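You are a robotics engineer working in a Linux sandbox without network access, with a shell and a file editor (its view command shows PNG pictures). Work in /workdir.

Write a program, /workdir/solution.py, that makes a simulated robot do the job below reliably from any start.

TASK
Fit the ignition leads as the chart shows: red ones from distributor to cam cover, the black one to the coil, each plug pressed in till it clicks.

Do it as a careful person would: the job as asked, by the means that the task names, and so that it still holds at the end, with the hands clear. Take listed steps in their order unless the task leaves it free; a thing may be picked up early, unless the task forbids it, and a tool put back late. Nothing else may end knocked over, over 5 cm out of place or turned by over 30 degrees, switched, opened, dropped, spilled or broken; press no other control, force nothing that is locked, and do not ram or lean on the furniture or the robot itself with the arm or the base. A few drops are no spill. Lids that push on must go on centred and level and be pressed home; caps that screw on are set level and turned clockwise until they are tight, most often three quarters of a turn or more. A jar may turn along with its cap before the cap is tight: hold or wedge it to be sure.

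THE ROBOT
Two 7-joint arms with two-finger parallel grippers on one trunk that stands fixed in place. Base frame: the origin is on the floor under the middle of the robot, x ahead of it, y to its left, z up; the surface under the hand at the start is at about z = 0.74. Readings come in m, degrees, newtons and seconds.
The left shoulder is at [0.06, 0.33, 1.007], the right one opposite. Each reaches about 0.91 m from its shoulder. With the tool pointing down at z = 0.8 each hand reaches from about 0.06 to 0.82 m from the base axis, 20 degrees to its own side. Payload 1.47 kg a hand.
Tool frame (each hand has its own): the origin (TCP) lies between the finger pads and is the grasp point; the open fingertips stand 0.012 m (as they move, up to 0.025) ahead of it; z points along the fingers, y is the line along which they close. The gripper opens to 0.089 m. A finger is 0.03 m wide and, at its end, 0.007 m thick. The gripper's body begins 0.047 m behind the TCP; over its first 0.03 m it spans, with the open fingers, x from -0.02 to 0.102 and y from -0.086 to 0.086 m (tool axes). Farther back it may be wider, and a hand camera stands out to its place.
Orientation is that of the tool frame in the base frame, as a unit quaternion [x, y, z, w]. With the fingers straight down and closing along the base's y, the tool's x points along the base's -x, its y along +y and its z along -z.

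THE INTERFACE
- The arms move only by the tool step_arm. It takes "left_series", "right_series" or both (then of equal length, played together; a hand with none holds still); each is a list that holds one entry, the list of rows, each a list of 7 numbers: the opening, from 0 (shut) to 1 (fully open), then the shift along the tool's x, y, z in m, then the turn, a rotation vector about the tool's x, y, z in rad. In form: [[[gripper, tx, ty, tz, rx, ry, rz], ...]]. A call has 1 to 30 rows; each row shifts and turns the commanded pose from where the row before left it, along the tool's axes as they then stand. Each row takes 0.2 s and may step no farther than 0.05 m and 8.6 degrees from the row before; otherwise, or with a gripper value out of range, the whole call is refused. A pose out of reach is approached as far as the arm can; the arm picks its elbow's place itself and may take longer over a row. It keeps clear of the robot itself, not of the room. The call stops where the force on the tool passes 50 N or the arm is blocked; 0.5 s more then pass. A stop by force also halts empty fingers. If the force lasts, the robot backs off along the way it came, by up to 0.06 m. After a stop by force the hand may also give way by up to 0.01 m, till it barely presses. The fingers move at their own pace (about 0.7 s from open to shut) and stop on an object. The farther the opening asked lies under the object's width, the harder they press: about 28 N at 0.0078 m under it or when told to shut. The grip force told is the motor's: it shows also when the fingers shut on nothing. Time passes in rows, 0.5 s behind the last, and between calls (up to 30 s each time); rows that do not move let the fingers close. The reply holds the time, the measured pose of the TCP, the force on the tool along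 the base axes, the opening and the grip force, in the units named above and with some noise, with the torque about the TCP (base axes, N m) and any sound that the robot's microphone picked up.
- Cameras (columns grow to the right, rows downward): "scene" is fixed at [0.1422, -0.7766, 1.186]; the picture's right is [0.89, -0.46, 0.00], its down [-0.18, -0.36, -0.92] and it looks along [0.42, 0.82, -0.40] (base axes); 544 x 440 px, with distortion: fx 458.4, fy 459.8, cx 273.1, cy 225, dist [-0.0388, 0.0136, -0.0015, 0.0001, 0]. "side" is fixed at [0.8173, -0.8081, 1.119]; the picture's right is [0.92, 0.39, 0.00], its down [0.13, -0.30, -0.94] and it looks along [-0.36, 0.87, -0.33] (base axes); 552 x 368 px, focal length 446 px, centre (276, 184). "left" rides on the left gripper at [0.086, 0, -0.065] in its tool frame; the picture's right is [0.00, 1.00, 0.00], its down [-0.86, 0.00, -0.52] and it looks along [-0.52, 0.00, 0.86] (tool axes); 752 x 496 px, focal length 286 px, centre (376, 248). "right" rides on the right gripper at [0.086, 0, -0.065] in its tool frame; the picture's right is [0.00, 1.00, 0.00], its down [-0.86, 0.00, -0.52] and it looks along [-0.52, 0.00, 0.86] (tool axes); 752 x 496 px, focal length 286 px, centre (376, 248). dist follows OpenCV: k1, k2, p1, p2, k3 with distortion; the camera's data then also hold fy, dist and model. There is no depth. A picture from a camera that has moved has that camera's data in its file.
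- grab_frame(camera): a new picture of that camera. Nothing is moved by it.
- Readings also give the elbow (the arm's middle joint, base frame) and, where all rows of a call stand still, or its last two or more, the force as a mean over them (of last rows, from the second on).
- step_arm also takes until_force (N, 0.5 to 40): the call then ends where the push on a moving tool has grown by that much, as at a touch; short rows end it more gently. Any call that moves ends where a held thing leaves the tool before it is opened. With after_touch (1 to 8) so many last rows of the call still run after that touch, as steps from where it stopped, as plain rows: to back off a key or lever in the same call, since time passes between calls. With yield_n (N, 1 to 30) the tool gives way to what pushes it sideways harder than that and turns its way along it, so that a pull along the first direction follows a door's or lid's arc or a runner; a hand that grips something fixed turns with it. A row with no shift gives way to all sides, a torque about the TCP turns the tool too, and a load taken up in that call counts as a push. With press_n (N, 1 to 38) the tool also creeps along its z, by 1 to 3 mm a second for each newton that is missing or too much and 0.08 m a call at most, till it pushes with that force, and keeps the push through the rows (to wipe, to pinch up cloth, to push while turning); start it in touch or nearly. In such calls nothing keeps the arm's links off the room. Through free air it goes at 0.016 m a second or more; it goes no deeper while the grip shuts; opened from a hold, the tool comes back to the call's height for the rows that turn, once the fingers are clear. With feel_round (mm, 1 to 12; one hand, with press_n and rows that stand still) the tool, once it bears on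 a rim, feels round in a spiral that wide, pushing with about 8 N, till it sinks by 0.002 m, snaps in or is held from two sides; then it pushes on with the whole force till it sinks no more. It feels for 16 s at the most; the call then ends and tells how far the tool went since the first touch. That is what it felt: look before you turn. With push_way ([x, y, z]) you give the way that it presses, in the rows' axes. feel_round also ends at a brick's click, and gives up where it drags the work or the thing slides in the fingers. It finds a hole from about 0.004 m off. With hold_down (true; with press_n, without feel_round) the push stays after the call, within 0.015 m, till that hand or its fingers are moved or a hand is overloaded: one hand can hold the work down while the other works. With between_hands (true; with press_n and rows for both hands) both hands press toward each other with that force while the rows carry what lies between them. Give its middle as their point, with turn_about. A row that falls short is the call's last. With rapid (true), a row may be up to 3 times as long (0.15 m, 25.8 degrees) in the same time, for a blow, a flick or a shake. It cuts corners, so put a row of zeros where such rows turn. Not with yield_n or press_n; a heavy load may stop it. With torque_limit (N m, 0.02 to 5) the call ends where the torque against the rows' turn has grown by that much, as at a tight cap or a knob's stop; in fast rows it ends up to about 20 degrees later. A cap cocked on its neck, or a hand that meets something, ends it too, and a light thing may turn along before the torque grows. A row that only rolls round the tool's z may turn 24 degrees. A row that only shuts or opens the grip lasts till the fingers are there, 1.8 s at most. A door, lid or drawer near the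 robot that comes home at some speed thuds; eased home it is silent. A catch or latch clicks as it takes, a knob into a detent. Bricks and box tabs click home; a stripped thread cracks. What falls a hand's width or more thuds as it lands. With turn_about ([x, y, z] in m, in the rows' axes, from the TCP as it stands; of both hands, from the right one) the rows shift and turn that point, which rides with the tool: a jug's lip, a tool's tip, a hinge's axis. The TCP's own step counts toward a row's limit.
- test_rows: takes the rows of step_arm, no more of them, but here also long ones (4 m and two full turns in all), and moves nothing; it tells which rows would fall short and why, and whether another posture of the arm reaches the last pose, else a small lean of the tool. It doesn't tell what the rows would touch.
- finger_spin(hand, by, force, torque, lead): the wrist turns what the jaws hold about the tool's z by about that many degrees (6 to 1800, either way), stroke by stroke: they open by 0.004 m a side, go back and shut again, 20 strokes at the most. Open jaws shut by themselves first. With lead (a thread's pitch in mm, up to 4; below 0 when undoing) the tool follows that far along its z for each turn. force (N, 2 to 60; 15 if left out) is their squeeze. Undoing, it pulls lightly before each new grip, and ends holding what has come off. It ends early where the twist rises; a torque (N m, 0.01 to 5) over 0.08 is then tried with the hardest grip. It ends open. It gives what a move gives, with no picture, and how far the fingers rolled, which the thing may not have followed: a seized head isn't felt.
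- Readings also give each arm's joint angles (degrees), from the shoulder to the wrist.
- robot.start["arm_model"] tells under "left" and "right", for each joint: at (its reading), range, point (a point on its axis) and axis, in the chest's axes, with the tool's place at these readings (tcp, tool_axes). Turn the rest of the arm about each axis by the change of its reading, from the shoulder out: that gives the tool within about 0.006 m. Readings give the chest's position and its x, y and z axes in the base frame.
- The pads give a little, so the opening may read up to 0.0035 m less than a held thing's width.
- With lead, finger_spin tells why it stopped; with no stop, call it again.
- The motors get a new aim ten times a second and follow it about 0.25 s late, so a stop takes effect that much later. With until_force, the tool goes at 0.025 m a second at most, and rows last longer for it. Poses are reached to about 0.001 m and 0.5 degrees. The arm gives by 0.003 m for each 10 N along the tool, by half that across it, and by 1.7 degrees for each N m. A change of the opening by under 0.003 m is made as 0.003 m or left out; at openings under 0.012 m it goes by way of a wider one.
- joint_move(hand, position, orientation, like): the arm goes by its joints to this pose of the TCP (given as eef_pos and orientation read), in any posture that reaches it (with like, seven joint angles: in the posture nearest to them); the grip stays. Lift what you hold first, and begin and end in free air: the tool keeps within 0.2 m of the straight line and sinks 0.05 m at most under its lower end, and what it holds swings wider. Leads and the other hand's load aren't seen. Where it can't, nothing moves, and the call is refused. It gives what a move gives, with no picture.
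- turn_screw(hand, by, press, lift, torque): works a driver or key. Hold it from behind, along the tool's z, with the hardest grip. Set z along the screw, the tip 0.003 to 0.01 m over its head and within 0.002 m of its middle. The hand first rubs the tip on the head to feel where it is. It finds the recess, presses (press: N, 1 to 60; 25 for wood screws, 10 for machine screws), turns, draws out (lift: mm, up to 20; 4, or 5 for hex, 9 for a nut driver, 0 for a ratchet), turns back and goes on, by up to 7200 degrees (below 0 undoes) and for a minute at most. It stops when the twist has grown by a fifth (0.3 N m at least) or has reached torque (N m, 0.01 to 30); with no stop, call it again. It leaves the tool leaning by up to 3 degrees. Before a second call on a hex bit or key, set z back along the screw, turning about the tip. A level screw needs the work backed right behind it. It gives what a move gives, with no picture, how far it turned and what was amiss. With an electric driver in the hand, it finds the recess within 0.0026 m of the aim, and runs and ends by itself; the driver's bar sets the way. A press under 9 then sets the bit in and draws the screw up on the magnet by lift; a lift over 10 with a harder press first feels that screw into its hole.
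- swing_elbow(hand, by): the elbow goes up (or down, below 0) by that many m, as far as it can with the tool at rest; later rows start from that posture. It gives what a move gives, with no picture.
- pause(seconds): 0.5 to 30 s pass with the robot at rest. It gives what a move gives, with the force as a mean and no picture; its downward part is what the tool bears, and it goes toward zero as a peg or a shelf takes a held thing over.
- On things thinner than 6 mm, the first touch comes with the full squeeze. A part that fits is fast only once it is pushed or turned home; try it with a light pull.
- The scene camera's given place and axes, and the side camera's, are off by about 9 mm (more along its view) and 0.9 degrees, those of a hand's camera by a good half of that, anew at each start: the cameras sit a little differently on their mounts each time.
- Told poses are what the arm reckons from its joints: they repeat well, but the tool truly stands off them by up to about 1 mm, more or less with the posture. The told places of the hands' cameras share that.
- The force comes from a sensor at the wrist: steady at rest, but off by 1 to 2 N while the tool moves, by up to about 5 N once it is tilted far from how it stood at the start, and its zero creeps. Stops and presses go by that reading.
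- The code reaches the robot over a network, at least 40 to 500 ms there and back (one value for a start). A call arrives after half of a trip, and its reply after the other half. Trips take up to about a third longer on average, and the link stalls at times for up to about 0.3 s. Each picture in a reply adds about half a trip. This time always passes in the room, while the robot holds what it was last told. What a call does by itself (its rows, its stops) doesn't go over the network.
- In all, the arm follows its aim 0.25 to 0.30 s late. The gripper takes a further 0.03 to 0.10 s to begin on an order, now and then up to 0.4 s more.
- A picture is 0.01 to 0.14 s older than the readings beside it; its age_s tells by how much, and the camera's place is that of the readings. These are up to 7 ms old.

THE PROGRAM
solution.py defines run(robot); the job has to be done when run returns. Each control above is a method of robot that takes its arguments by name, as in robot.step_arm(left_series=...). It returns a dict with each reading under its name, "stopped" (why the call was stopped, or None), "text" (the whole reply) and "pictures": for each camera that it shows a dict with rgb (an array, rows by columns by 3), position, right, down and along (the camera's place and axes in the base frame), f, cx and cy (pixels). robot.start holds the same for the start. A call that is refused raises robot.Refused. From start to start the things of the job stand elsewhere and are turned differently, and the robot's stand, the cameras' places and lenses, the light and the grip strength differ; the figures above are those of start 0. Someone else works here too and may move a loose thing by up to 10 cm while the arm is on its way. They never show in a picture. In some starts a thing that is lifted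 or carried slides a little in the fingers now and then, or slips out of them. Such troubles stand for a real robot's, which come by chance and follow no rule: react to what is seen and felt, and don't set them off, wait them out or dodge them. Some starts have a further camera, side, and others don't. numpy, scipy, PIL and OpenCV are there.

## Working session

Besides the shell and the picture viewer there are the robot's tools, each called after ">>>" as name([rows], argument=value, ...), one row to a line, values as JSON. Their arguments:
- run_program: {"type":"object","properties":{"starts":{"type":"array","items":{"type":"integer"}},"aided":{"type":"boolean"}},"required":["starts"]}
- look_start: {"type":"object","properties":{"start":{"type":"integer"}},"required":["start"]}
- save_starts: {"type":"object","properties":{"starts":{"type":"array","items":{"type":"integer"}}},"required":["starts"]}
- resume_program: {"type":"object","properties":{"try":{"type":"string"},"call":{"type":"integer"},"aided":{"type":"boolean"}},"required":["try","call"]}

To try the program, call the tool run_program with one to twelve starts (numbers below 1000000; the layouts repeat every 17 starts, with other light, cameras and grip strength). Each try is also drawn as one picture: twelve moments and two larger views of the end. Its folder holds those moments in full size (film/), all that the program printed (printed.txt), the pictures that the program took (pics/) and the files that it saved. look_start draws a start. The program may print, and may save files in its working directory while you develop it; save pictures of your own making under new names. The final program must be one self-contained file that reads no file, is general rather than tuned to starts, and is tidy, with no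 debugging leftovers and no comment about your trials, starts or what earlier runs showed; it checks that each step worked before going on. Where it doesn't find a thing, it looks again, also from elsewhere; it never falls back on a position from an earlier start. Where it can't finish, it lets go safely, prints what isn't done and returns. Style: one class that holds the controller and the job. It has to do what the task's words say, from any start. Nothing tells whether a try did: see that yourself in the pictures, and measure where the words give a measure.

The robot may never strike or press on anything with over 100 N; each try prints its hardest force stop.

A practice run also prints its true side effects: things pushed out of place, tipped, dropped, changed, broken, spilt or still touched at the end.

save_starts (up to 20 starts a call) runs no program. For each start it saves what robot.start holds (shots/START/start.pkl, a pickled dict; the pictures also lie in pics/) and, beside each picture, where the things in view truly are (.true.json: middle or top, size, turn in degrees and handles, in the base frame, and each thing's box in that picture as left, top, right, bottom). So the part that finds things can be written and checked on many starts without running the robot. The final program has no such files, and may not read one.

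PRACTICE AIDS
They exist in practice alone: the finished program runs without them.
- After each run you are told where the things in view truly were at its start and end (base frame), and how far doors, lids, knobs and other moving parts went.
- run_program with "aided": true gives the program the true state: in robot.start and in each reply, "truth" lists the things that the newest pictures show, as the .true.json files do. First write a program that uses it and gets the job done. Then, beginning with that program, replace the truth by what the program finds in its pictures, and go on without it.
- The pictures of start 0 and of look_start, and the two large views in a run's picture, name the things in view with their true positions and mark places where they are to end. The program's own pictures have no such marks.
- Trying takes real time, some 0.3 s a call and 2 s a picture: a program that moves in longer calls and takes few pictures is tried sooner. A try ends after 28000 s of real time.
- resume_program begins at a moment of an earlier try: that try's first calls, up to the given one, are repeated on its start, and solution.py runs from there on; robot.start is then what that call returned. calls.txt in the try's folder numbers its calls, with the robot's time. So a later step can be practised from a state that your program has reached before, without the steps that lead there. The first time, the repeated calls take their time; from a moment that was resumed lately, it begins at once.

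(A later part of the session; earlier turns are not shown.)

```bash
cd /workdir && cat src/30_sockets.py src/35_survey.py src/40_leads.py
```

```text
    # ------------------------------------------------------------------ pictures, sockets and camera calibration

    def picture(self, hand):
        picture = self.robot.grab_frame(camera=hand)["pictures"][hand]
        return self.make_view(hand, picture, self.state[hand + "_opening"])

    def make_view(self, hand, picture, opening):
        told_axes = Rotation.from_matrix(np.column_stack([picture[k] for k in ("right", "down", "along")])).as_matrix()
        view = Record(hand=hand, rgb=picture["rgb"].astype(np.float32), f=picture["f"], opening=opening,
                      centre=np.array([picture["cx"], picture["cy"]]) - 0.5, told=(np.array(picture["position"]), told_axes))
        return self.correct_view(view, self.camera_error[hand])

    @staticmethod
    def correct_view(view, error):
        place, axes = view.told
        view.place, view.axes = place + axes @ error[:3], axes @ turn(error[3:])
        return view

    @staticmethod
    def roundness(image, step):
        """Share of the contrast round each pixel of a top view that rings of a socket's size explain."""
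        reach = int(0.0082 / step)
        y, x = np.mgrid[-reach:reach + 1, -reach:reach + 1] * step
        radius = np.hypot(x, y)
        inside = radius <= 0.0082
        knots = (0, 0.0032, 0.004, 0.0048, 0.0056, 0.0064)
        shapes = [np.ones_like(x), x, y] + [np.interp(radius, knots, ring) for ring in np.eye(6)[1:]]
        image = cv2.GaussianBlur(image.astype(float), (0, 0), 0.0007 / step)
        parts = []
        for column in np.linalg.qr(np.array([shape[inside] for shape in shapes]).T)[0].T:
            kernel = np.zeros_like(x)
            kernel[inside] = column
            parts.append((cv2.filter2D(image, -1, kernel) ** 2).sum(-1))
        total = cv2.filter2D((image ** 2).sum(-1), -1, inside.astype(float)) - sum(parts[:3])
        return sum(parts[3:]) / (total + 20.0 * inside.sum())

    def round_marks(self, view, grid, step, least):
        """Places (n, 3) and scores of the socket-like marks on a level grid."""
        score = self.roundness(sample(view, view.rgb, grid), step)
        peaks = (score == ndimage.maximum_filter(score, int(0.008 / step) | 1)) & (score > least)
        peaks[[0, -1], :] = peaks[:, [0, -1]] = False
        places = []
        for i, j in np.argwhere(peaks):
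            lines = score[i - 1:i + 2, j], score[i, j - 1:j + 2]
            fine = [(c - a) / (2 * max(2 * b - a - c, 1e-9)) for a, b, c in lines]
            places.append(grid[i, j] + step * np.r_[fine, 0])
        return np.array(places).reshape(-1, 3), score[peaks]

    def find_sockets(self, views):
        """Rough places of all ten sockets from the patterns that they form, or None."""
        grid = plane_grid((0.18, 0.66), (-0.45, 0.5), BENCH + SOCKET_HEIGHT, 0.001)
        marks = [(view, *self.round_marks(view, grid, 0.001, 0.6)) for view in views]
        best = {"towers": (3.3, None), "cover": (3.0, None), "coil": (0.7, None)}

        def consider(kind, score, found):
            if score > best[kind][0]:
                best[kind] = score, found

        def match(places, scores, wanted, slack):
            gaps = np.linalg.norm(places[:, None] - wanted, axis=-1)
            hit, near = gaps.min(0) < slack, gaps.argmin(0)
            return (scores[near] * hit).sum(), np.where(hit[:, None], places[near], wanted)

        for view, places, scores in marks:
            for i, j in itertools.permutations(range(len(places)), 2):
                way = places[j] - places[i]
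                length = np.linalg.norm(way)
                if abs(length - TOWER_CIRCLE) < 0.003:
                    ring = [np.zeros(3)] + [turn(-UP * k * np.pi / 2) @ way for k in range(4)]
                    consider("towers", *match(places, scores, places[i] + ring, 0.003))
                if abs(length - 3 * COVER_PITCH) < 0.014:
                    score, line = match(places, scores, places[i] + np.outer(range(4), way / 3), 0.003)
                    if all(self.has_dark_collar(view, place) for place in line):
                        consider("cover", score, line)
        towers, cover = best["towers"][1], best["cover"][1]
        if towers is None or cover is None:
            return None
        for view, places, scores in marks:
            for place, score in zip(places, scores):
                if np.linalg.norm(place - towers[0]) > 0.08 and self.stands_on_blue(view, place):
                    consider("coil", score, place)
        if best["coil"][1] is None:
            return None
        if np.linalg.norm(cover[0] - towers[0]) < np.linalg.norm(cover[3] - towers[0]):
            cover = cover[::-1]
        found = {"C": towers[0], "coil": best["coil"][1]}
        found.update({f"S{k + 1}": place for k, place in enumerate(cover)})
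        found.update({f"T{number}": place for number, place in zip(FIRING_ORDER, towers[1:])})
        return found

    @staticmethod
    def has_dark_collar(view, place):
        ring = heading(np.arange(0, 360, 20))
        collar, around = (np.median(sample(view, view.rgb, place + ring * r).mean(-1)) for r in (0.011, 0.026))
        return collar < 0.85 * around

    @staticmethod
    def stands_on_blue(view, place):
        """Whether a mark is the tip of the coil: grey itself, with the blue can under it."""
        ring = heading(np.arange(0, 360, 15))
        can = sample(view, view.rgb, place - 0.03 * UP + ring * 0.019) + 4
        tip = sample(view, view.rgb, place + ring * 0.007) + 4
        blue = np.log(can[:, 2] / can[:, 0])
        return np.percentile(blue, 35) > 0.2 and np.median(np.log(tip[:, 2] / tip[:, 0])) < np.median(blue) - 0.15

    def sight_sockets(self, view, sockets, slack):
        """Pixels of the sockets that show clearly; each part's pattern may lie up to slack off its expected place."""
        seen, size = {}, np.array(view.rgb.shape[1::-1])
        for part in (("coil",), ("C", "T1", "T2", "T3", "T4"), ("S1", "S2", "S3", "S4")):
            wanted = np.array([sockets[name] for name in part])
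            low, high = wanted.min(0) - slack - 0.009, wanted.max(0) + slack + 0.009
            grid = plane_grid((low[0], high[0]), (low[1], high[1]), wanted[:, 2].mean(), 0.0005)
            places, scores = self.round_marks(view, grid, 0.0005, 0.72)
            ways, pixels = view.place - places, project(view, places)
            good = (np.linalg.norm(ways, axis=1) < 0.42) & (ways[:, 2] > 0.45 * np.linalg.norm(ways, axis=1))
            good &= (pixels > 12).all(1) & (pixels < size - 12).all(1)
            if len(part) == 1:
                good &= np.array([self.stands_on_blue(view, place) for place in places], bool)
            offsets, scores, pixels = places[good, None] - wanted, scores[good], pixels[good]
            best, sighted = 0.0, {}
            for i, j in np.argwhere(np.linalg.norm(offsets, axis=-1) < slack):
                gaps = np.linalg.norm(offsets - offsets[i, j], axis=-1)
                hit = gaps.min(0) < np.minimum(0.002 + 0.1 * np.linalg.norm(wanted - wanted[j], axis=1), slack)
                total = scores[gaps.argmin(0)] @ hit
                if total > best and hit.sum() >= len(part) // 2:
                    best, sighted = total, {name: pixels[k] for name, k, ok in zip(part, gaps.argmin(0), hit) if ok}
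            seen.update(sighted)
        return seen

    def calibrate(self, hand, views):
        """Fit the hand camera's mounting error and the sockets' places, as that arm reckons them, to its views.

        Returns the names of the sockets that at least two views agree on.
        """
        names, sockets = list(self.sockets), dict(self.sockets)
        rough, error = np.array([self.sockets[name] for name in names]), np.zeros(6)
        for slack in (0.035, 0.012, 0.003):
            sights = [self.sight_sockets(self.correct_view(view, error), sockets, slack) for view in views]

            def residuals(x):
                places, wobble = dict(zip(names, x[6:36].reshape(-1, 3))), x[36:].reshape(-1, 6)
                parts = [x[:3] / 0.005, x[3:6] / 0.01, (x[6:36].reshape(-1, 3) - rough).ravel() / 0.02,
                         (x[8:36:3] - BENCH - SOCKET_HEIGHT) / 0.001, (x[8:36:3] - x[8:36:3].mean()) / 0.0002,
                         wobble[:, :3].ravel() / 0.0004, wobble[:, 3:].ravel() / 0.001]
                for view, seen, extra in zip(views, sights, wobble):
                    self.correct_view(view, x[:6] + extra)
                    parts += [(project(view, places[name]) - pixel) / 0.3 for name, pixel in seen.items()]
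                return np.concatenate(parts)

            start = np.r_[error, np.ravel([sockets[name] for name in names]), np.zeros(6 * len(views))]
            fit = least_squares(residuals, start, loss="soft_l1", f_scale=3, x_scale=0.001, max_nfev=40)
            error, sockets = fit.x[:6], dict(zip(names, fit.x[6:36].reshape(-1, 3)))
        for view in views:
            self.correct_view(view, error)
        self.camera_error[hand], self.sockets_by[hand] = error, sockets
        return {name for name in names if sum(name in seen for seen in sights) >= 2}

    def banded_tower(self, views):
        """Name of the tower whose side shows the most yellow, or None."""
        yellow = {}
        for number in FIRING_ORDER:
            top, shares = self.sockets[f"T{number}"], []
            for view in views:
                way = view.place - top
                if np.linalg.norm(way) < 0.4 and unit(way)[2] < 0.9:
                    ring = heading(np.degrees(np.arctan2(way[1], way[0])) + np.arange(-50, 51, 10)) * 0.0097
                    wall = sample(view, view.rgb, top + ring[:, None] - np.outer(np.arange(0.002, 0.018, 0.001), UP)) + 6
                    shares.append(np.mean((wall[..., 1] > 1.7 * wall[..., 2]) & (wall[..., 1] > 0.65 * wall[..., 0])))
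            yellow[f"T{number}"] = np.mean(shares) if shares else 0.0
        first, second = sorted(yellow, key=yellow.get, reverse=True)[:2]
        return first if yellow[first] > 0.05 + 2 * yellow[second] else None

    def survey(self):
        """Find the sockets, calibrate both hand cameras on them and number the towers."""
        views = [self.make_view(hand, self.state["pictures"][hand], self.opening[hand]) for hand in SIDE]
        for hand in SIDE:
            self.look_down(hand, 0.4, 0.32 if hand == "left" else -0.45, 0.38)
        sockets = self.find_sockets(views)
        for off, x in itertools.product((0.0, 0.06), (0.4, 0.48)):
            if sockets is not None:
                break
            more = [self.look_down("left", x, 0.24 + off, 0.34), self.look_down("right", x, -0.12 - off, 0.34)]
            views += [view for view in more if view is not None]
            sockets = self.find_sockets(views)
        if sockets is None:
            raise GiveUp("the sockets were not found")
        self.sockets = sockets
        for hand in SIDE:
            views += self.measure_sockets(hand, [view for view in views if view.hand == hand])
            self.rest(hand)
        self.number_towers(views)

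    def measure_sockets(self, hand, earlier):
        """Look at the sockets that this hand is to fill from several sides, till all are measured; returns the views."""
        own = {name for name in self.sockets if (name[0] == "S") == (hand == "left")}
        middle = np.mean([self.sockets[name] for name in own], axis=0) - (0, 0.02 * (hand == "right"), 0)
        close, side = [], SIDE[hand]
        for ways in ([(-90 * side, 0.11, 0.19), (80 * side, 0.11, 0.19), (0, 0.13, 0.11), (0, 0.08, 0.19)],
                     [(-45 * side, 0.12, 0.16), (45 * side, 0.12, 0.16), (0, 0.12, 0.24)]):
            more = [self.look(hand, middle + heading(angle) * out + UP * up, middle, -heading(angle)) for angle, out, up in ways]
            close += [view for view in more if view is not None]
            if len(close) >= 3 and own <= self.calibrate(hand, close + earlier[:1]):
                self.sockets.update({name: self.sockets_by[hand][name] for name in own})
                return close
        raise GiveUp("the sockets could not be measured")

    def number_towers(self, views):
        first = self.banded_tower(views)
        for angle in (-60, 60, -120, 0):
            if first is not None:
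                break
            view = self.look("right", self.sockets["C"] + heading(angle) * 0.13 + UP * 0.12, self.sockets["C"], -heading(angle))
            first = self.banded_tower([view]) if view is not None else None
        if first is None:
            raise GiveUp("the tower with the yellow band was not found")
        order = np.roll(FIRING_ORDER, -FIRING_ORDER.index(int(first[1])))
        for sockets in (self.sockets, *self.sockets_by.values()):
            sockets.update({f"T{new}": sockets[f"T{old}"] for new, old in zip(FIRING_ORDER, order)})

    def rest(self, hand):
        """Put the hand out of the other's way."""
        x, y = self.sockets["C"][0] + 0.15, 0.3 if hand == "left" else -0.47
        place, axes = look_pose(np.array([x, y, BENCH + 0.32]), (x, y, BENCH), heading(180))
        if np.linalg.norm(place - self.aim[hand][0]) > 0.01 and not self.travel(hand, place, axes):
            self.shift(hand, 0.05 * UP)

    # ------------------------------------------------------------------ seeing the leads

    def bench_grid(self, z, step):
        """Points over the part of the bench on which leads can lie."""
        row = self.sockets["C"][0]
        return plane_grid((row - 0.105, row + 0.48), (-1.15, self.sockets["S1"][1] + 0.19), z, step)

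    def free_sight(self, view):
        """Mask of the pixels that show neither the hand's own fingers nor a fixture."""
        free = np.ones(view.rgb.shape[:2], np.uint8)
        tool = view.told[1] @ CAMERA_AXES.T
        origin, inner = view.told[0] - tool @ CAMERA_PLACE, view.opening / 2
        tip = FINGER_TIP - 1.6 * view.opening ** 2 + 0.0015
        outlines = ([(inner - 0.0015, tip), (inner + 0.008, tip), (inner + 0.016, 0.008), (inner + 0.018, -0.016), (inner - 0.0015, -0.016)],
                    [(inner, -0.01), (inner + 0.021, -0.01), (0.062 + 0.37 * view.opening, -0.046), (0.012, -0.046)])
        hulls = [origin + np.array([(x, side * y, z) for y, z in outline for x in (-0.016, 0.016)]) @ tool.T
                 for outline in outlines for side in (-1, 1)]
        boxes, posts = self.fixtures()
        hulls += [middle + np.array(list(itertools.product((-1, 1), repeat=3))) * half for middle, half in boxes]
        for top, radius in posts:
            ring = top + heading(np.arange(0, 360, 20)) * (radius + 0.001)
            hulls.append(np.vstack([ring, ring - UP * (top[2] - BENCH)]))
        for hull in hulls:
            if ((hull - view.place) @ view.axes[:, 2] > 0.01).any():
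                pixels = np.clip(project(view, hull), -20000, 20000).round().astype(np.int32)
                cv2.fillConvexPoly(free, cv2.convexHull(pixels), 0)
        return cv2.erode(free, np.ones((3, 3), np.uint8)).astype(np.float32)

    def tints(self, view):
        """How much each pixel looks like red rubber, black rubber, brass or white card, judged against the wood of the bench."""
        if not hasattr(view, "tints"):
            red, green, blue = cv2.GaussianBlur(view.rgb, (0, 0), 0.7).transpose(2, 0, 1) + 6
            redness, yellowness = (red - green) / (red + green), (green - blue) / (green + blue)
            free = self.free_sight(view)
            wood = sample(view, np.dstack([redness, yellowness, free]), self.bench_grid(BENCH, 0.008)).reshape(-1, 3)
            wood = wood[(wood[:, 2] > 0.99) & (wood[:, 1] > 0.04) & (wood[:, 0] < 0.2)]
            if len(wood) > 200:
                self.wood[view.hand] = np.median(wood[:, :2], axis=0)
            wood_red, wood_yellow = self.wood[view.hand]
            reach = int(np.clip(0.028 * view.f / (view.place[2] - BENCH), 21, 81)) | 1
            shade = red / cv2.morphologyEx(red, cv2.MORPH_CLOSE, np.ones((reach, reach), np.uint8))
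            warmth = (redness + yellowness) / (wood_red + wood_yellow)
            tints = {"red": (redness - wood_red - 0.12) / 0.2,
                     "black": np.minimum((0.85 - shade) / 0.28, np.minimum((0.95 - warmth) / 0.45, (warmth + 1.3) / 0.4)),
                     "brass": np.minimum((yellowness - wood_yellow - 0.03) / 0.12, (wood_red + 0.24 - redness) / 0.1),
                     "card": np.minimum((0.85 - warmth) / 0.35, (shade - 0.55) / 0.2)}
            view.tints = {name: np.clip(tint, 0, 1).astype(np.float32) for name, tint in tints.items()}
            view.free = free
        return view.tints

    def find_plugs(self, view, near=None):
        """The plugs that lie on the bench in a view, or within 0.15 m of a place, the clearest first."""
        tints, grid = self.tints(view), self.bench_grid(BENCH + BOOT_RADIUS, 0.002)
        parts = ([(t, r) for t in (-3, -8, -13, -18, -23) for r in (-5, 0, 5)] + [(-29, -3), (-29, 3), (-34, 0), (-42, 0)],
                 [(t, r) for t in (4, 7, 10) for r in (-2, 0, 2)],
                 [(t, r) for t in (3.5, 8) for r in (-6.5, 6.5)],
                 [(t, r) for t in (-4, -12, -20) for r in (-11.5, 11.5)] + [(-40, -9), (-40, 9)])
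        axes = heading(np.arange(0, 360, 6))
        offsets = [0.001 * np.einsum("pk,kad->apd", np.array(part) + (13, 0), np.stack([axes, np.cross(UP, axes)])) for part in parts]
        plugs = []
        for colour in ("red", "black"):
            tint = tints[colour] * view.free
            thick = cv2.blur(sample(view, tint, grid), (5, 5)) > 0.72
            if near is not None:
                thick &= np.linalg.norm(grid - near, axis=-1) < 0.15
            middles = grid[thick]
            if not len(middles):
                continue
            boot, pin, front, flank = (sample(view, tint, middles[:, None, None] + offset).mean(-1) for offset in offsets)
            brass, shown = (sample(view, image, middles[:, None, None] + offsets[1]).mean(-1) for image in (tints["brass"], view.free))
            scores = (boot - pin - 0.5 * front - 0.5 * flank + 0.5 * np.minimum(brass, 0.6)) * (shown > 0.9) * (brass > 0.15)
            while scores.max() > 0.88:
                i, j = np.unravel_index(scores.argmax(), scores.shape)
                plugs.append(Record(colour=colour, shoulder=middles[i] + 0.013 * axes[j], axis=axes[j], radius=BOOT_RADIUS, score=scores[i, j]))
                scores[np.linalg.norm(middles - middles[i], axis=1) < 0.014] = 0
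        return sorted(plugs, key=lambda plug: -plug.score)

    @staticmethod
    def plug_outline(view, rays, shoulder, axis):
        """How far each ray passes outside the boot and outside the pin (in pixels), and where along the axis it passes."""
        offset, across = view.place - shoulder, np.cross(rays, axis)
        sin = np.maximum(np.linalg.norm(across, axis=1), 0.05)
        cos = rays @ axis
        beside = np.abs(across @ offset) / sin
        along = (offset @ axis - cos * (rays @ offset)) / sin ** 2

        def cylinder(radius, start, end):
            bulge = np.abs(cos) * np.sqrt(np.maximum(radius ** 2 - beside ** 2, 0))
            return np.maximum(beside - radius, np.maximum(start - along, along - end) * sin - bulge)

        radius = np.interp(-along, (BOOT_STRAIGHT, BOOT_LENGTH), (BOOT_RADIUS, BOOT_END_RADIUS))
        scale = view.f / abs(offset @ view.axes[:, 2])
        return cylinder(radius, -1.0, 0.0) * scale, cylinder(PIN_RADIUS, 0.0, PIN_LENGTH - 0.0005) * scale, along

    def fit_plug(self, views, plug, lying):
        """The plug with its pose fitted to its outline in the views; lying says how surely it lies flat (m)."""
        shoulder, axis = plug.shoulder, plug.axis
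        for margin in (7.0, 4.0):
            data = []
            for view in views:
                tints = self.tints(view)
                middle = project(view, shoulder - 0.01 * axis).round().astype(int)
                reach = int(0.035 * view.f / np.linalg.norm(view.place - shoulder)) + 10
                rows, columns = np.nonzero(view.free[max(middle[1] - reach, 0):max(middle[1] + reach, 0),
                                                     max(middle[0] - reach, 0):max(middle[0] + reach, 0)])
                rows, columns = rows + max(middle[1] - reach, 0), columns + max(middle[0] - reach, 0)
                rays = unit(np.column_stack([(np.column_stack([columns, rows]) - view.centre) / view.f, np.ones(len(rows))])) @ view.axes.T
                boot, pin, along = self.plug_outline(view, rays, shoulder, axis)
                keep = (np.minimum(boot, pin) < margin) & (along > 0.003 - BOOT_LENGTH)
                data.append((view, rays[keep], tints[plug.colour][rows, columns][keep], tints["brass"][rows, columns][keep]))
            tilts = np.linalg.svd(axis[None])[2][1:]

            def pose(x, shoulder=shoulder, axis=axis, tilts=tilts):
                return shoulder + x[:3] * 0.001, unit(axis + x[3:] @ tilts * 0.03)

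            def residuals(x):
                at, way = pose(x)
                parts = [np.array([at[2] - BENCH - BOOT_RADIUS, way[2] * 0.03]) / lying, x * 0.03]
                for view, rays, rubber, brass in data:
                    boot, pin = (1 / (1 + np.exp(np.clip(gap / (margin / 7), -30, 30))) for gap in self.plug_outline(view, rays, at, way)[:2])
                    if (view.place - at) @ way > 0:
                        boot = boot * (1 - pin)
                    else:
                        pin = pin * (1 - boot)
                    parts += [boot - rubber, 0.4 * (pin - brass)]
                return np.concatenate(parts)

            fit = least_squares(residuals, np.zeros(5), max_nfev=25)
            shoulder, axis = pose(fit.x)
        count = sum(len(rays) for _, rays, _, _ in data)
        return Record(colour=plug.colour, shoulder=shoulder, axis=axis, radius=BOOT_RADIUS, score=plug.score,
                      misfit=2 * fit.cost / count if count > 150 else 1.0)

    def find_chart(self, views):
        """Place the chart by the straight front edge of its foot, where the wood ends and the card begins."""
        row, best = self.sockets["C"][0], (0.3, None)
        for angle in np.arange(-30, 31, 1.5):
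            back, along = heading(angle), heading(angle + 90)
            grid = plane_grid((0.14, 0.5), (-0.5, 0.5), 0.0, 0.004)
            grid = grid[..., :1] * back + grid[..., 1:2] * along + (row, 0, BENCH + 0.002)
            card = sum(sample(view, self.tints(view)["card"] * view.free, grid) for view in views)
            shown = sum(sample(view, view.free, grid) for view in views)
            card = cv2.blur(np.where(shown > 0.9, card / np.maximum(shown, 0.9), np.float32(0.0)), (1, 4))
            edge = np.where(shown[4:] > 0.9, np.minimum(card[4:] - card[:-4], card[4:] - 0.3), np.float32(0.15))
            edge = cv2.blur(edge, (int(CHART_WIDTH / 0.004), 1))
            i, j = np.unravel_index(edge.argmax(), edge.shape)
            if edge[i, j] > best[0]:
                best = edge[i, j], Record(middle=grid[i + 2, j], facing=-back)
        if best[1] is not None:
            self.chart = best[1]
```

```bash
cd /workdir && cat dev/wrap.py dev/m_a.py dev/lib.py build.sh; ls runs/011_start10 | head -80; cut -c1-220 runs/011_start10/log.txt | tail -40
```

```text
# ======================= development only =======================
import pickle, time, os, sys, traceback
np.set_printoptions(precision=4, suppress=True, linewidth=220)
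_log = []
def print(*a):
    if not _log: _log.append(open('log.txt', 'w', buffering=1))
    _log[0].write(' '.join(map(str, a)) + '\n')
class Proxy:
    def __init__(s, r, F):
        s.r = r; s.F = F; s.start = r.start; s.Refused = r.Refused; s.n = 0
    def __getattr__(s, k):
        f = getattr(s.r, k)
        def g(**a):
            s.n += 1
            try:
                out = f(**a)
            except s.r.Refused as e:
                print('   REFUSED', k, e); raise
            if 'truth' in out: s.F.truth = out['truth']
            if k != 'grab_frame':
                extra = [l for l in out['text'].split('\n') if not l.startswith(('left', 'right', 'chest', 'time'))]
                if out['stopped'] or extra: print(f'   [{s.n} t={out["time"]}] {k}', out['stopped'], extra)
            return out
        return g
class Dev(LeadFitter):
    def __init__(s, robot):
        s.truth = robot.start.get('truth'); s.npic = 0; s.tag = ''
        LeadFitter.__init__(s, Proxy(robot, s))
    def log(s, *a): print(f'[{s.robot.n} t={s.state["time"]:.0f}]', *a)
    def picture(s, hand):
        v = LeadFitter.picture(s, hand); s.npic += 1
        d = dict(vars(v)); d['rgb'] = v.rgb.astype(np.uint8); d['truth'] = s.truth; d['tag'] = s.tag
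        d['pose'] = s.pose(hand); d['held'] = getattr(s, 'held', None); d['caller'] = [f.name for f in traceback.extract_stack()[-6:-1]]
        pickle.dump(d, open(f'view_{s.npic:03d}.pkl', 'wb'))
        cv2.imwrite(f'view_{s.npic:03d}.png', d['rgb'][..., ::-1])
        v.number = s.npic; s.log('pic', s.npic, hand, s.tag)
        return v
    def shot(s, cam, name):
        cv2.imwrite(f'{name}_{cam}.png', s.robot.grab_frame(camera=cam)['pictures'][cam]['rgb'][..., ::-1])
    def calibrate(s, hand, views):
        t = time.time(); seen = LeadFitter.calibrate(s, hand, views)
        s.log('calib', hand, len(views), s.camera_error[hand] * 1000, sorted(seen), 'cpu', round(time.time() - t, 1))
        return seen
    def travel(s, hand, place, axes):
        ok = LeadFitter.travel(s, hand, place, axes)
        if not ok or VERBOSE: s.log('travel', hand, place, ok, np.degrees(s.joints(hand)).round(0), ((s.pose(hand)[0] - place) * 1000).round(1))
        return ok
    def save(s, name):
        d = {k: v for k, v in vars(s).items() if k not in ('robot', 'state')}; d['calls'] = s.robot.n
        pickle.dump(d, open(f'ckpt_{name}.pkl', 'wb')); s.log('CHECKPOINT', name, 'calls', s.robot.n)
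    def load(s, path):
        d = pickle.load(open(path, 'rb')); s.robot.n = d.pop('calls'); vars(s).update(d)
    def take(s, hand, plug, views, plan):
        r = LeadFitter.take(s, hand, plug, views, plan)
        s.log('take', hand, plug.colour, plug.shoulder, r and (r[0].shoulder, r[0].axis, round(getattr(r[0], 'misfit', 0), 3), r[1].place, round(getattr(r[1], 'cost', 0), 2)), 'opening', s.state[hand + '_opening'])
        return r
    def let_go(s, hand, opening):
        s.log('let go', hand, s.pose(hand)[0], 'opening', s.state[hand + '_opening'])
        LeadFitter.let_go(s, hand, opening)
VERBOSE = False
def run(robot):
    F = Dev(robot)
    try:
        F.survey(); F.save('survey')
        F.park_leads(); F.save('parked'); F.shot('scene', 'parked')
        F.fit_lead('red', 'T1', 'S1')
        F.fit_lead('red', 'T2', 'S2')
        F.fit_lead('black', 'coil', 'C')
    except Exception:
        print(traceback.format_exc())
import glob,pickle,time,json,sys,os
exec(''.join(open(f).read() for f in sorted(glob.glob('/workdir/src/[0-8]*.py'))))
np.set_printoptions(precision=4,suppress=True,linewidth=220)
sys.path.insert(0,'/workdir'); from mont import mont
def fitter(s,run=None,ck='survey'):
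    st=pickle.load(open(f'/workdir/shots/{s%17}/start.pkl','rb')); F=LeadFitter(Record(start=st))
    p=f'/workdir/runs/{run}_start{s}/ckpt_{ck}.pkl'
    if run and os.path.exists(p): vars(F).update(pickle.load(open(p,'rb')))
    return F
def view(F,run,s,n):
    v=Record(**pickle.load(open(f'/workdir/runs/{run}_start{s}/view_{n:03d}.pkl','rb'))); v.rgb=v.rgb.astype(np.float32); v.number=n
    return F.correct_view(v,F.camera_error[v.hand])
def views(F,run,s):
    return [view(F,run,s,int(p[-7:-4])) for p in sorted(glob.glob(f'/workdir/runs/{run}_start{s}/view_*.pkl'))]
def bgr(v): return np.ascontiguousarray(v.rgb[...,::-1].astype(np.uint8))
def true_plugs(things):
    out=[]
    leads=[t for t in things if 'lead' in t['name']]
    ends=[np.array(c) for l in leads for c in l['corners']]
    for t in things:
        if 'plug' in t['name']:
            c=np.array(t['centre']); e=min(ends,key=lambda e:np.linalg.norm(e-c)) if ends else c+1
            a=unit(c-e) if np.linalg.norm(c-e)<0.035 else None
            out.append(Record(colour=t['name'].split()[0],centre=c,axis=a,shoulder=None if a is None else c+a*0.011,raw=t))
    return out
def start_truth(s):
    th=[]
    for f in glob.glob(f'/workdir/shots/{s%17}/pics/*.true.json'):
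        for t in json.load(open(f))['things']:
            if not any(t['name']==u['name'] and t['centre']==u['centre'] for u in th): th.append(t)
    return th
#!/bin/bash
# usage: build.sh [dev main file]; without one, the final program
cd /workdir
if [ -n "$1" ]; then cat $(ls src/[0-8]*.py) dev/wrap.py "$@" > solution.py; else cat src/*.py > solution.py; fi
python3 -m py_compile solution.py && wc -l solution.py
T1_scene.png
calls.txt
ckpt_T1.pkl
ckpt_parked.pkl
ckpt_survey.pkl
film
film.png
log.txt
parked_scene.png
pics
printed.txt
solution.py
view_001.pkl
view_001.png
view_002.pkl
view_002.png
view_003.pkl
view_003.png
view_004.pkl
view_004.png
view_005.pkl
view_005.png
view_006.pkl
view_006.png
view_007.pkl
view_007.png
view_008.pkl
view_008.png
view_009.pkl
view_009.png
view_010.pkl
view_010.png
view_011.pkl
view_011.png
view_012.pkl
view_012.png
view_013.pkl
view_013.png
view_014.pkl
view_014.png
view_015.pkl
view_015.png
view_016.pkl
view_016.png
view_017.pkl
view_017.png
view_018.pkl
view_018.png
view_019.pkl
view_019.png
view_020.pkl
view_020.png
view_021.pkl
view_021.png
view_022.pkl
view_022.png
view_023.pkl
view_023.png
view_024.pkl
view_024.png
view_025.pkl
view_025.png
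view_026.pkl
view_026.png
view_027.pkl
view_027.png
view_028.pkl
view_028.png
view_029.pkl
view_029.png
view_030.pkl
view_030.png
view_031.pkl
view_031.png
view_032.pkl
view_032.png
view_033.pkl
view_033.png
view_034.pkl
view_034.png
[168 t=251] pic 34 right over
[174 t=258] probe 0 0 [ 0.238   0.3745 -8.6893] [-0.5 -1.2  5.5]
[175 t=259]   press 9.2 [-2.8  0.   6.9] 0
[176 t=260]   press 9.3 [-2.1 -0.8  7.8] 0
[177 t=261]   press 10.0 [-1.8 -0.2 10.8] 0
[178 t=261]   press 10.5 [-1.3 -1.6 12.4] 0
[179 t=262]   press 11.0 [-1.7 -2.1 15. ] 0
   [180 t=262.9] step_arm None ['heard: snap']
[180 t=263]   press 13.9 [-0.2  0.4 10.1] 1
[181 t=264]   press 15.0 [-0.6  0.3 11.7] 1
[182 t=264]   press 15.1 [-1.2 -0.6 14.8] 1
[183 t=265]   press 15.1 [-1.9 -1.3 17.4] 1
[187 t=272] CHECKPOINT T1 calls 187
[191 t=273] pic 35 left 
[191 t=273] free end [(array([0.5316, 0.3174, 0.748 ]), array([0.9945, 0.1045, 0.    ]))]
[191 t=273] take left red [0.5316 0.3174 0.748 ] None opening 0.0889
[191 t=273] CHECKPOINT T1 calls 191
[195 t=275] pic 36 left 
[195 t=275] free end [(array([0.5316, 0.3174, 0.748 ]), array([0.9945, 0.1045, 0.    ]))]
[195 t=275] take left red [0.5316 0.3174 0.748 ] None opening 0.0889
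[195 t=275] CHECKPOINT T1 calls 195
[199 t=277] pic 37 left 
[199 t=277] free end [(array([0.5316, 0.3174, 0.748 ]), array([0.9945, 0.1045, 0.    ]))]
[199 t=277] take left red [0.5316 0.3174 0.748 ] None opening 0.0889
[199 t=277] CHECKPOINT T1 calls 199
[203 t=279] pic 38 left 
[203 t=279] free end [(array([0.5316, 0.3174, 0.748 ]), array([0.9945, 0.1045, 0.    ]))]
[203 t=279] take left red [0.5316 0.3174 0.748 ] None opening 0.0889
[203 t=279] CHECKPOINT T1 calls 203
[207 t=281] pic 39 left 
[207 t=281] free end [(array([0.5316, 0.3174, 0.748 ]), array([0.9945, 0.1045, 0.    ]))]
[207 t=281] take left red [0.5316 0.3174 0.748 ] None opening 0.0889
Traceback (most recent call last):
  File "solution.py", line 1140, in run
    F.fit_lead('red', 'T1', 'S1')
    ~~~~~~~~~~^^^^^^^^^^^^^^^^^^^
  File "solution.py", line 1071, in fit_lead
    raise GiveUp(f"the {colour} lead from {first} to {second} is not fitted")
<run_path>.GiveUp: the red lead from T1 to S1 is not fitted
```

View /workdir/runs/011_start10/T1_scene.png

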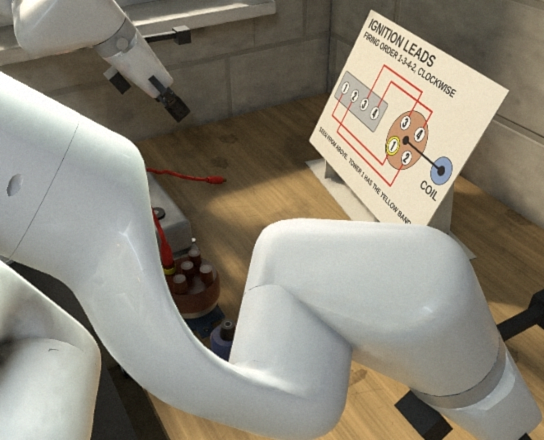

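```bash
cd /workdir && cat mont.py; ls runs/011_start10/pics | tail -5; cat > dev/t10.py <<'E'
exec(open('/workdir/dev/lib.py').read())
import cv2
ims=[cv2.imread(f'/workdir/runs/011_start10/view_{n:03d}.png') for n in (29,31,32,33,34,35)]
ims=[cv2.resize(i,None,fx=0.8,fy=0.8,interpolation=cv2.INTER_AREA) for i in ims]
cv2.imwrite('/workdir/v/a.png',np.vstack([np.hstack(ims[i:i+3]) for i in (0,3)]))
E
python3 dev/t10.py; cut -c1-200 runs/011_start10/log.txt | sed -n '30,75p'
```

```text
import sys,cv2,numpy as np
def mont(files,out,cols=2,scale=1.0,labels=None):
    ims=[]
    for i,f in enumerate(files):
        im=cv2.imread(f) if isinstance(f,str) else f.copy()
        if scale!=1: im=cv2.resize(im,None,fx=scale,fy=scale,interpolation=cv2.INTER_AREA if scale<1 else cv2.INTER_CUBIC)
        l=labels[i] if labels else (f[-34:] if isinstance(f,str) else str(i))
        cv2.putText(im,l,(4,14),0,0.45,(0,255,0),1)
        ims.append(im)
    h=max(i.shape[0] for i in ims);w=max(i.shape[1] for i in ims)
    rows=(len(ims)+cols-1)//cols
    M=np.zeros((rows*h,cols*w,3),np.uint8)
    for i,im in enumerate(ims):
        M[(i//cols)*h:(i//cols)*h+im.shape[0],(i%cols)*w:(i%cols)*w+im.shape[1]]=im
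    cv2.imwrite(out,M)
if __name__=='__main__':
    mont(sys.argv[4:],sys.argv[1],int(sys.argv[2]),float(sys.argv[3]))
233_left.png
234_scene.json
234_scene.png
237_left.json
237_left.png
   [63 t=99.8] step_arm stopped in row 7 (right hand): the force on the tool changed by as much as was asked; the commanded pose now lies on the row's line, as far along as the tool got ["stopped in r
[65 t=102] take right red [ 0.5253 -0.2769  0.748 ] (array([ 0.5262, -0.2765,  0.748 ]), array([-0.0597, -0.9982, -0.0004]), np.float64(0.012), array([ 0.5271, -0.2561,  0.7701]), 0.0) opening 0.0163
[68 t=111] let go right [ 0.3559 -1.0598  0.7725] opening 0.0163
[73 t=117] pic 18 right 
[73 t=117] ends [('red', [0.609, -0.255], 0.0), ('black', [0.571, -0.227], 0.0)]
[76 t=122] pic 19 right 
   [81 t=126.9] step_arm stopped in row 7 (right hand): the force on the tool changed by as much as was asked; the commanded pose now lies on the row's line, as far along as the tool got ["stopped in 
[83 t=129] take right black [ 0.5713 -0.2269  0.748 ] (array([ 0.5696, -0.2268,  0.748 ]), array([-0.0905, -0.9959,  0.0004]), np.float64(0.021), array([ 0.5715, -0.2058,  0.7699]), 0.0) opening 0.016
   [86 t=140.1] step_arm stopped in row 4 (right hand): the force on the tool changed by as much as was asked; the commanded pose now lies on the row's line, as far along as the tool got ["stopped in 
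[86 t=140] let go right [ 0.4057 -1.0594  0.7699] opening 0.0163
[91 t=147] pic 20 right 
[91 t=147] ends [('red', [0.609, -0.255], 0.0)]
[94 t=151] pic 21 right 
   [99 t=156.8] step_arm stopped in row 7 (right hand): the force on the tool changed by as much as was asked; the commanded pose now lies on the row's line, as far along as the tool got ["stopped in 
[101 t=159] take right red [ 0.6087 -0.255   0.748 ] (array([ 0.6079, -0.2546,  0.748 ]), array([ 0.007 , -1.    , -0.0003]), np.float64(0.011), array([ 0.6077, -0.2342,  0.7699]), 0.0) opening 0.0163
[104 t=168] let go right [ 0.4493 -1.0613  0.7749] opening 0.0163
[109 t=174] pic 22 right 
[109 t=174] ends []
[109 t=174] CHECKPOINT parked calls 109
[113 t=177] pic 23 left 
[117 t=180] pic 24 right 
[117 t=180] head right [ 0.4874 -0.4553  0.748 ] [0.2079 0.9781 0.    ]
[120 t=185] pic 25 right 
   [124 t=190.1] step_arm stopped in row 7 (right hand): the force on the tool changed by as much as was asked; the commanded pose now lies on the row's line, as far along as the tool got ["stopped in
[126 t=192] take right red [ 0.4874 -0.4553  0.748 ] (array([ 0.4842, -0.4552,  0.748 ]), array([ 0.1189,  0.9929, -0.0005]), np.float64(0.014), array([ 0.4821, -0.4756,  0.7697]), 0.0) opening 0.0163
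[128 t=198] let go right [0.5013 0.0403 0.7718] opening 0.0163
[134 t=205] pic 26 left 
[134 t=205] head left [0.5007 0.059  0.748 ] [0. 1. 0.]
[137 t=209] pic 27 left 
   [139 t=211.9] step_arm stopped in row 7 (left hand): the force on the tool changed by as much as was asked; the commanded pose now lies on the row's line, as far along as the tool got ["stopped in 
[141 t=214] take left red [0.5007 0.059  0.748 ] (array([0.502 , 0.0599, 0.748 ]), array([ 0.0141,  0.9999, -0.0005]), np.float64(0.012), array([0.5014, 0.0397, 0.7696]), 0.0) opening 0.0163
[143 t=218] let go left [0.5001 0.3445 0.7719] opening 0.0163
[149 t=226] pic 28 left 
[149 t=226] head left [0.5007 0.369  0.748 ] [0. 1. 0.]
[153 t=231] pic 29 right 
[153 t=231] tails [(array([ 0.4753, -0.2649,  0.748 ]), array([-0.1045, -0.9945,  0.    ]))]
[156 t=236] pic 30 right 
   [158 t=239.0] step_arm stopped in row 7 (right hand): the force on the tool changed by as much as was asked; the commanded pose now lies on the row's line, as far along as the tool got ["stopped in
[160 t=241] take right red [ 0.4753 -0.2649  0.748 ] (array([ 0.4756, -0.2636,  0.748 ]), array([-0.0513, -0.9987, -0.0005]), np.float64(0.012), array([ 0.4774, -0.2339,  0.7671]), 0) opening 0.0163
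[161 t=241] pic 31 right gripped
[163 t=242] pic 32 right lifted
[166 t=250] pic 33 right upright
[168 t=251] pic 34 right over
[174 t=258] probe 0 0 [ 0.238   0.3745 -8.6893] [-0.5 -1.2  5.5]
[175 t=259]   press 9.2 [-2.8  0.   6.9] 0
[176 t=260]   press 9.3 [-2.1 -0.8  7.8] 0
```

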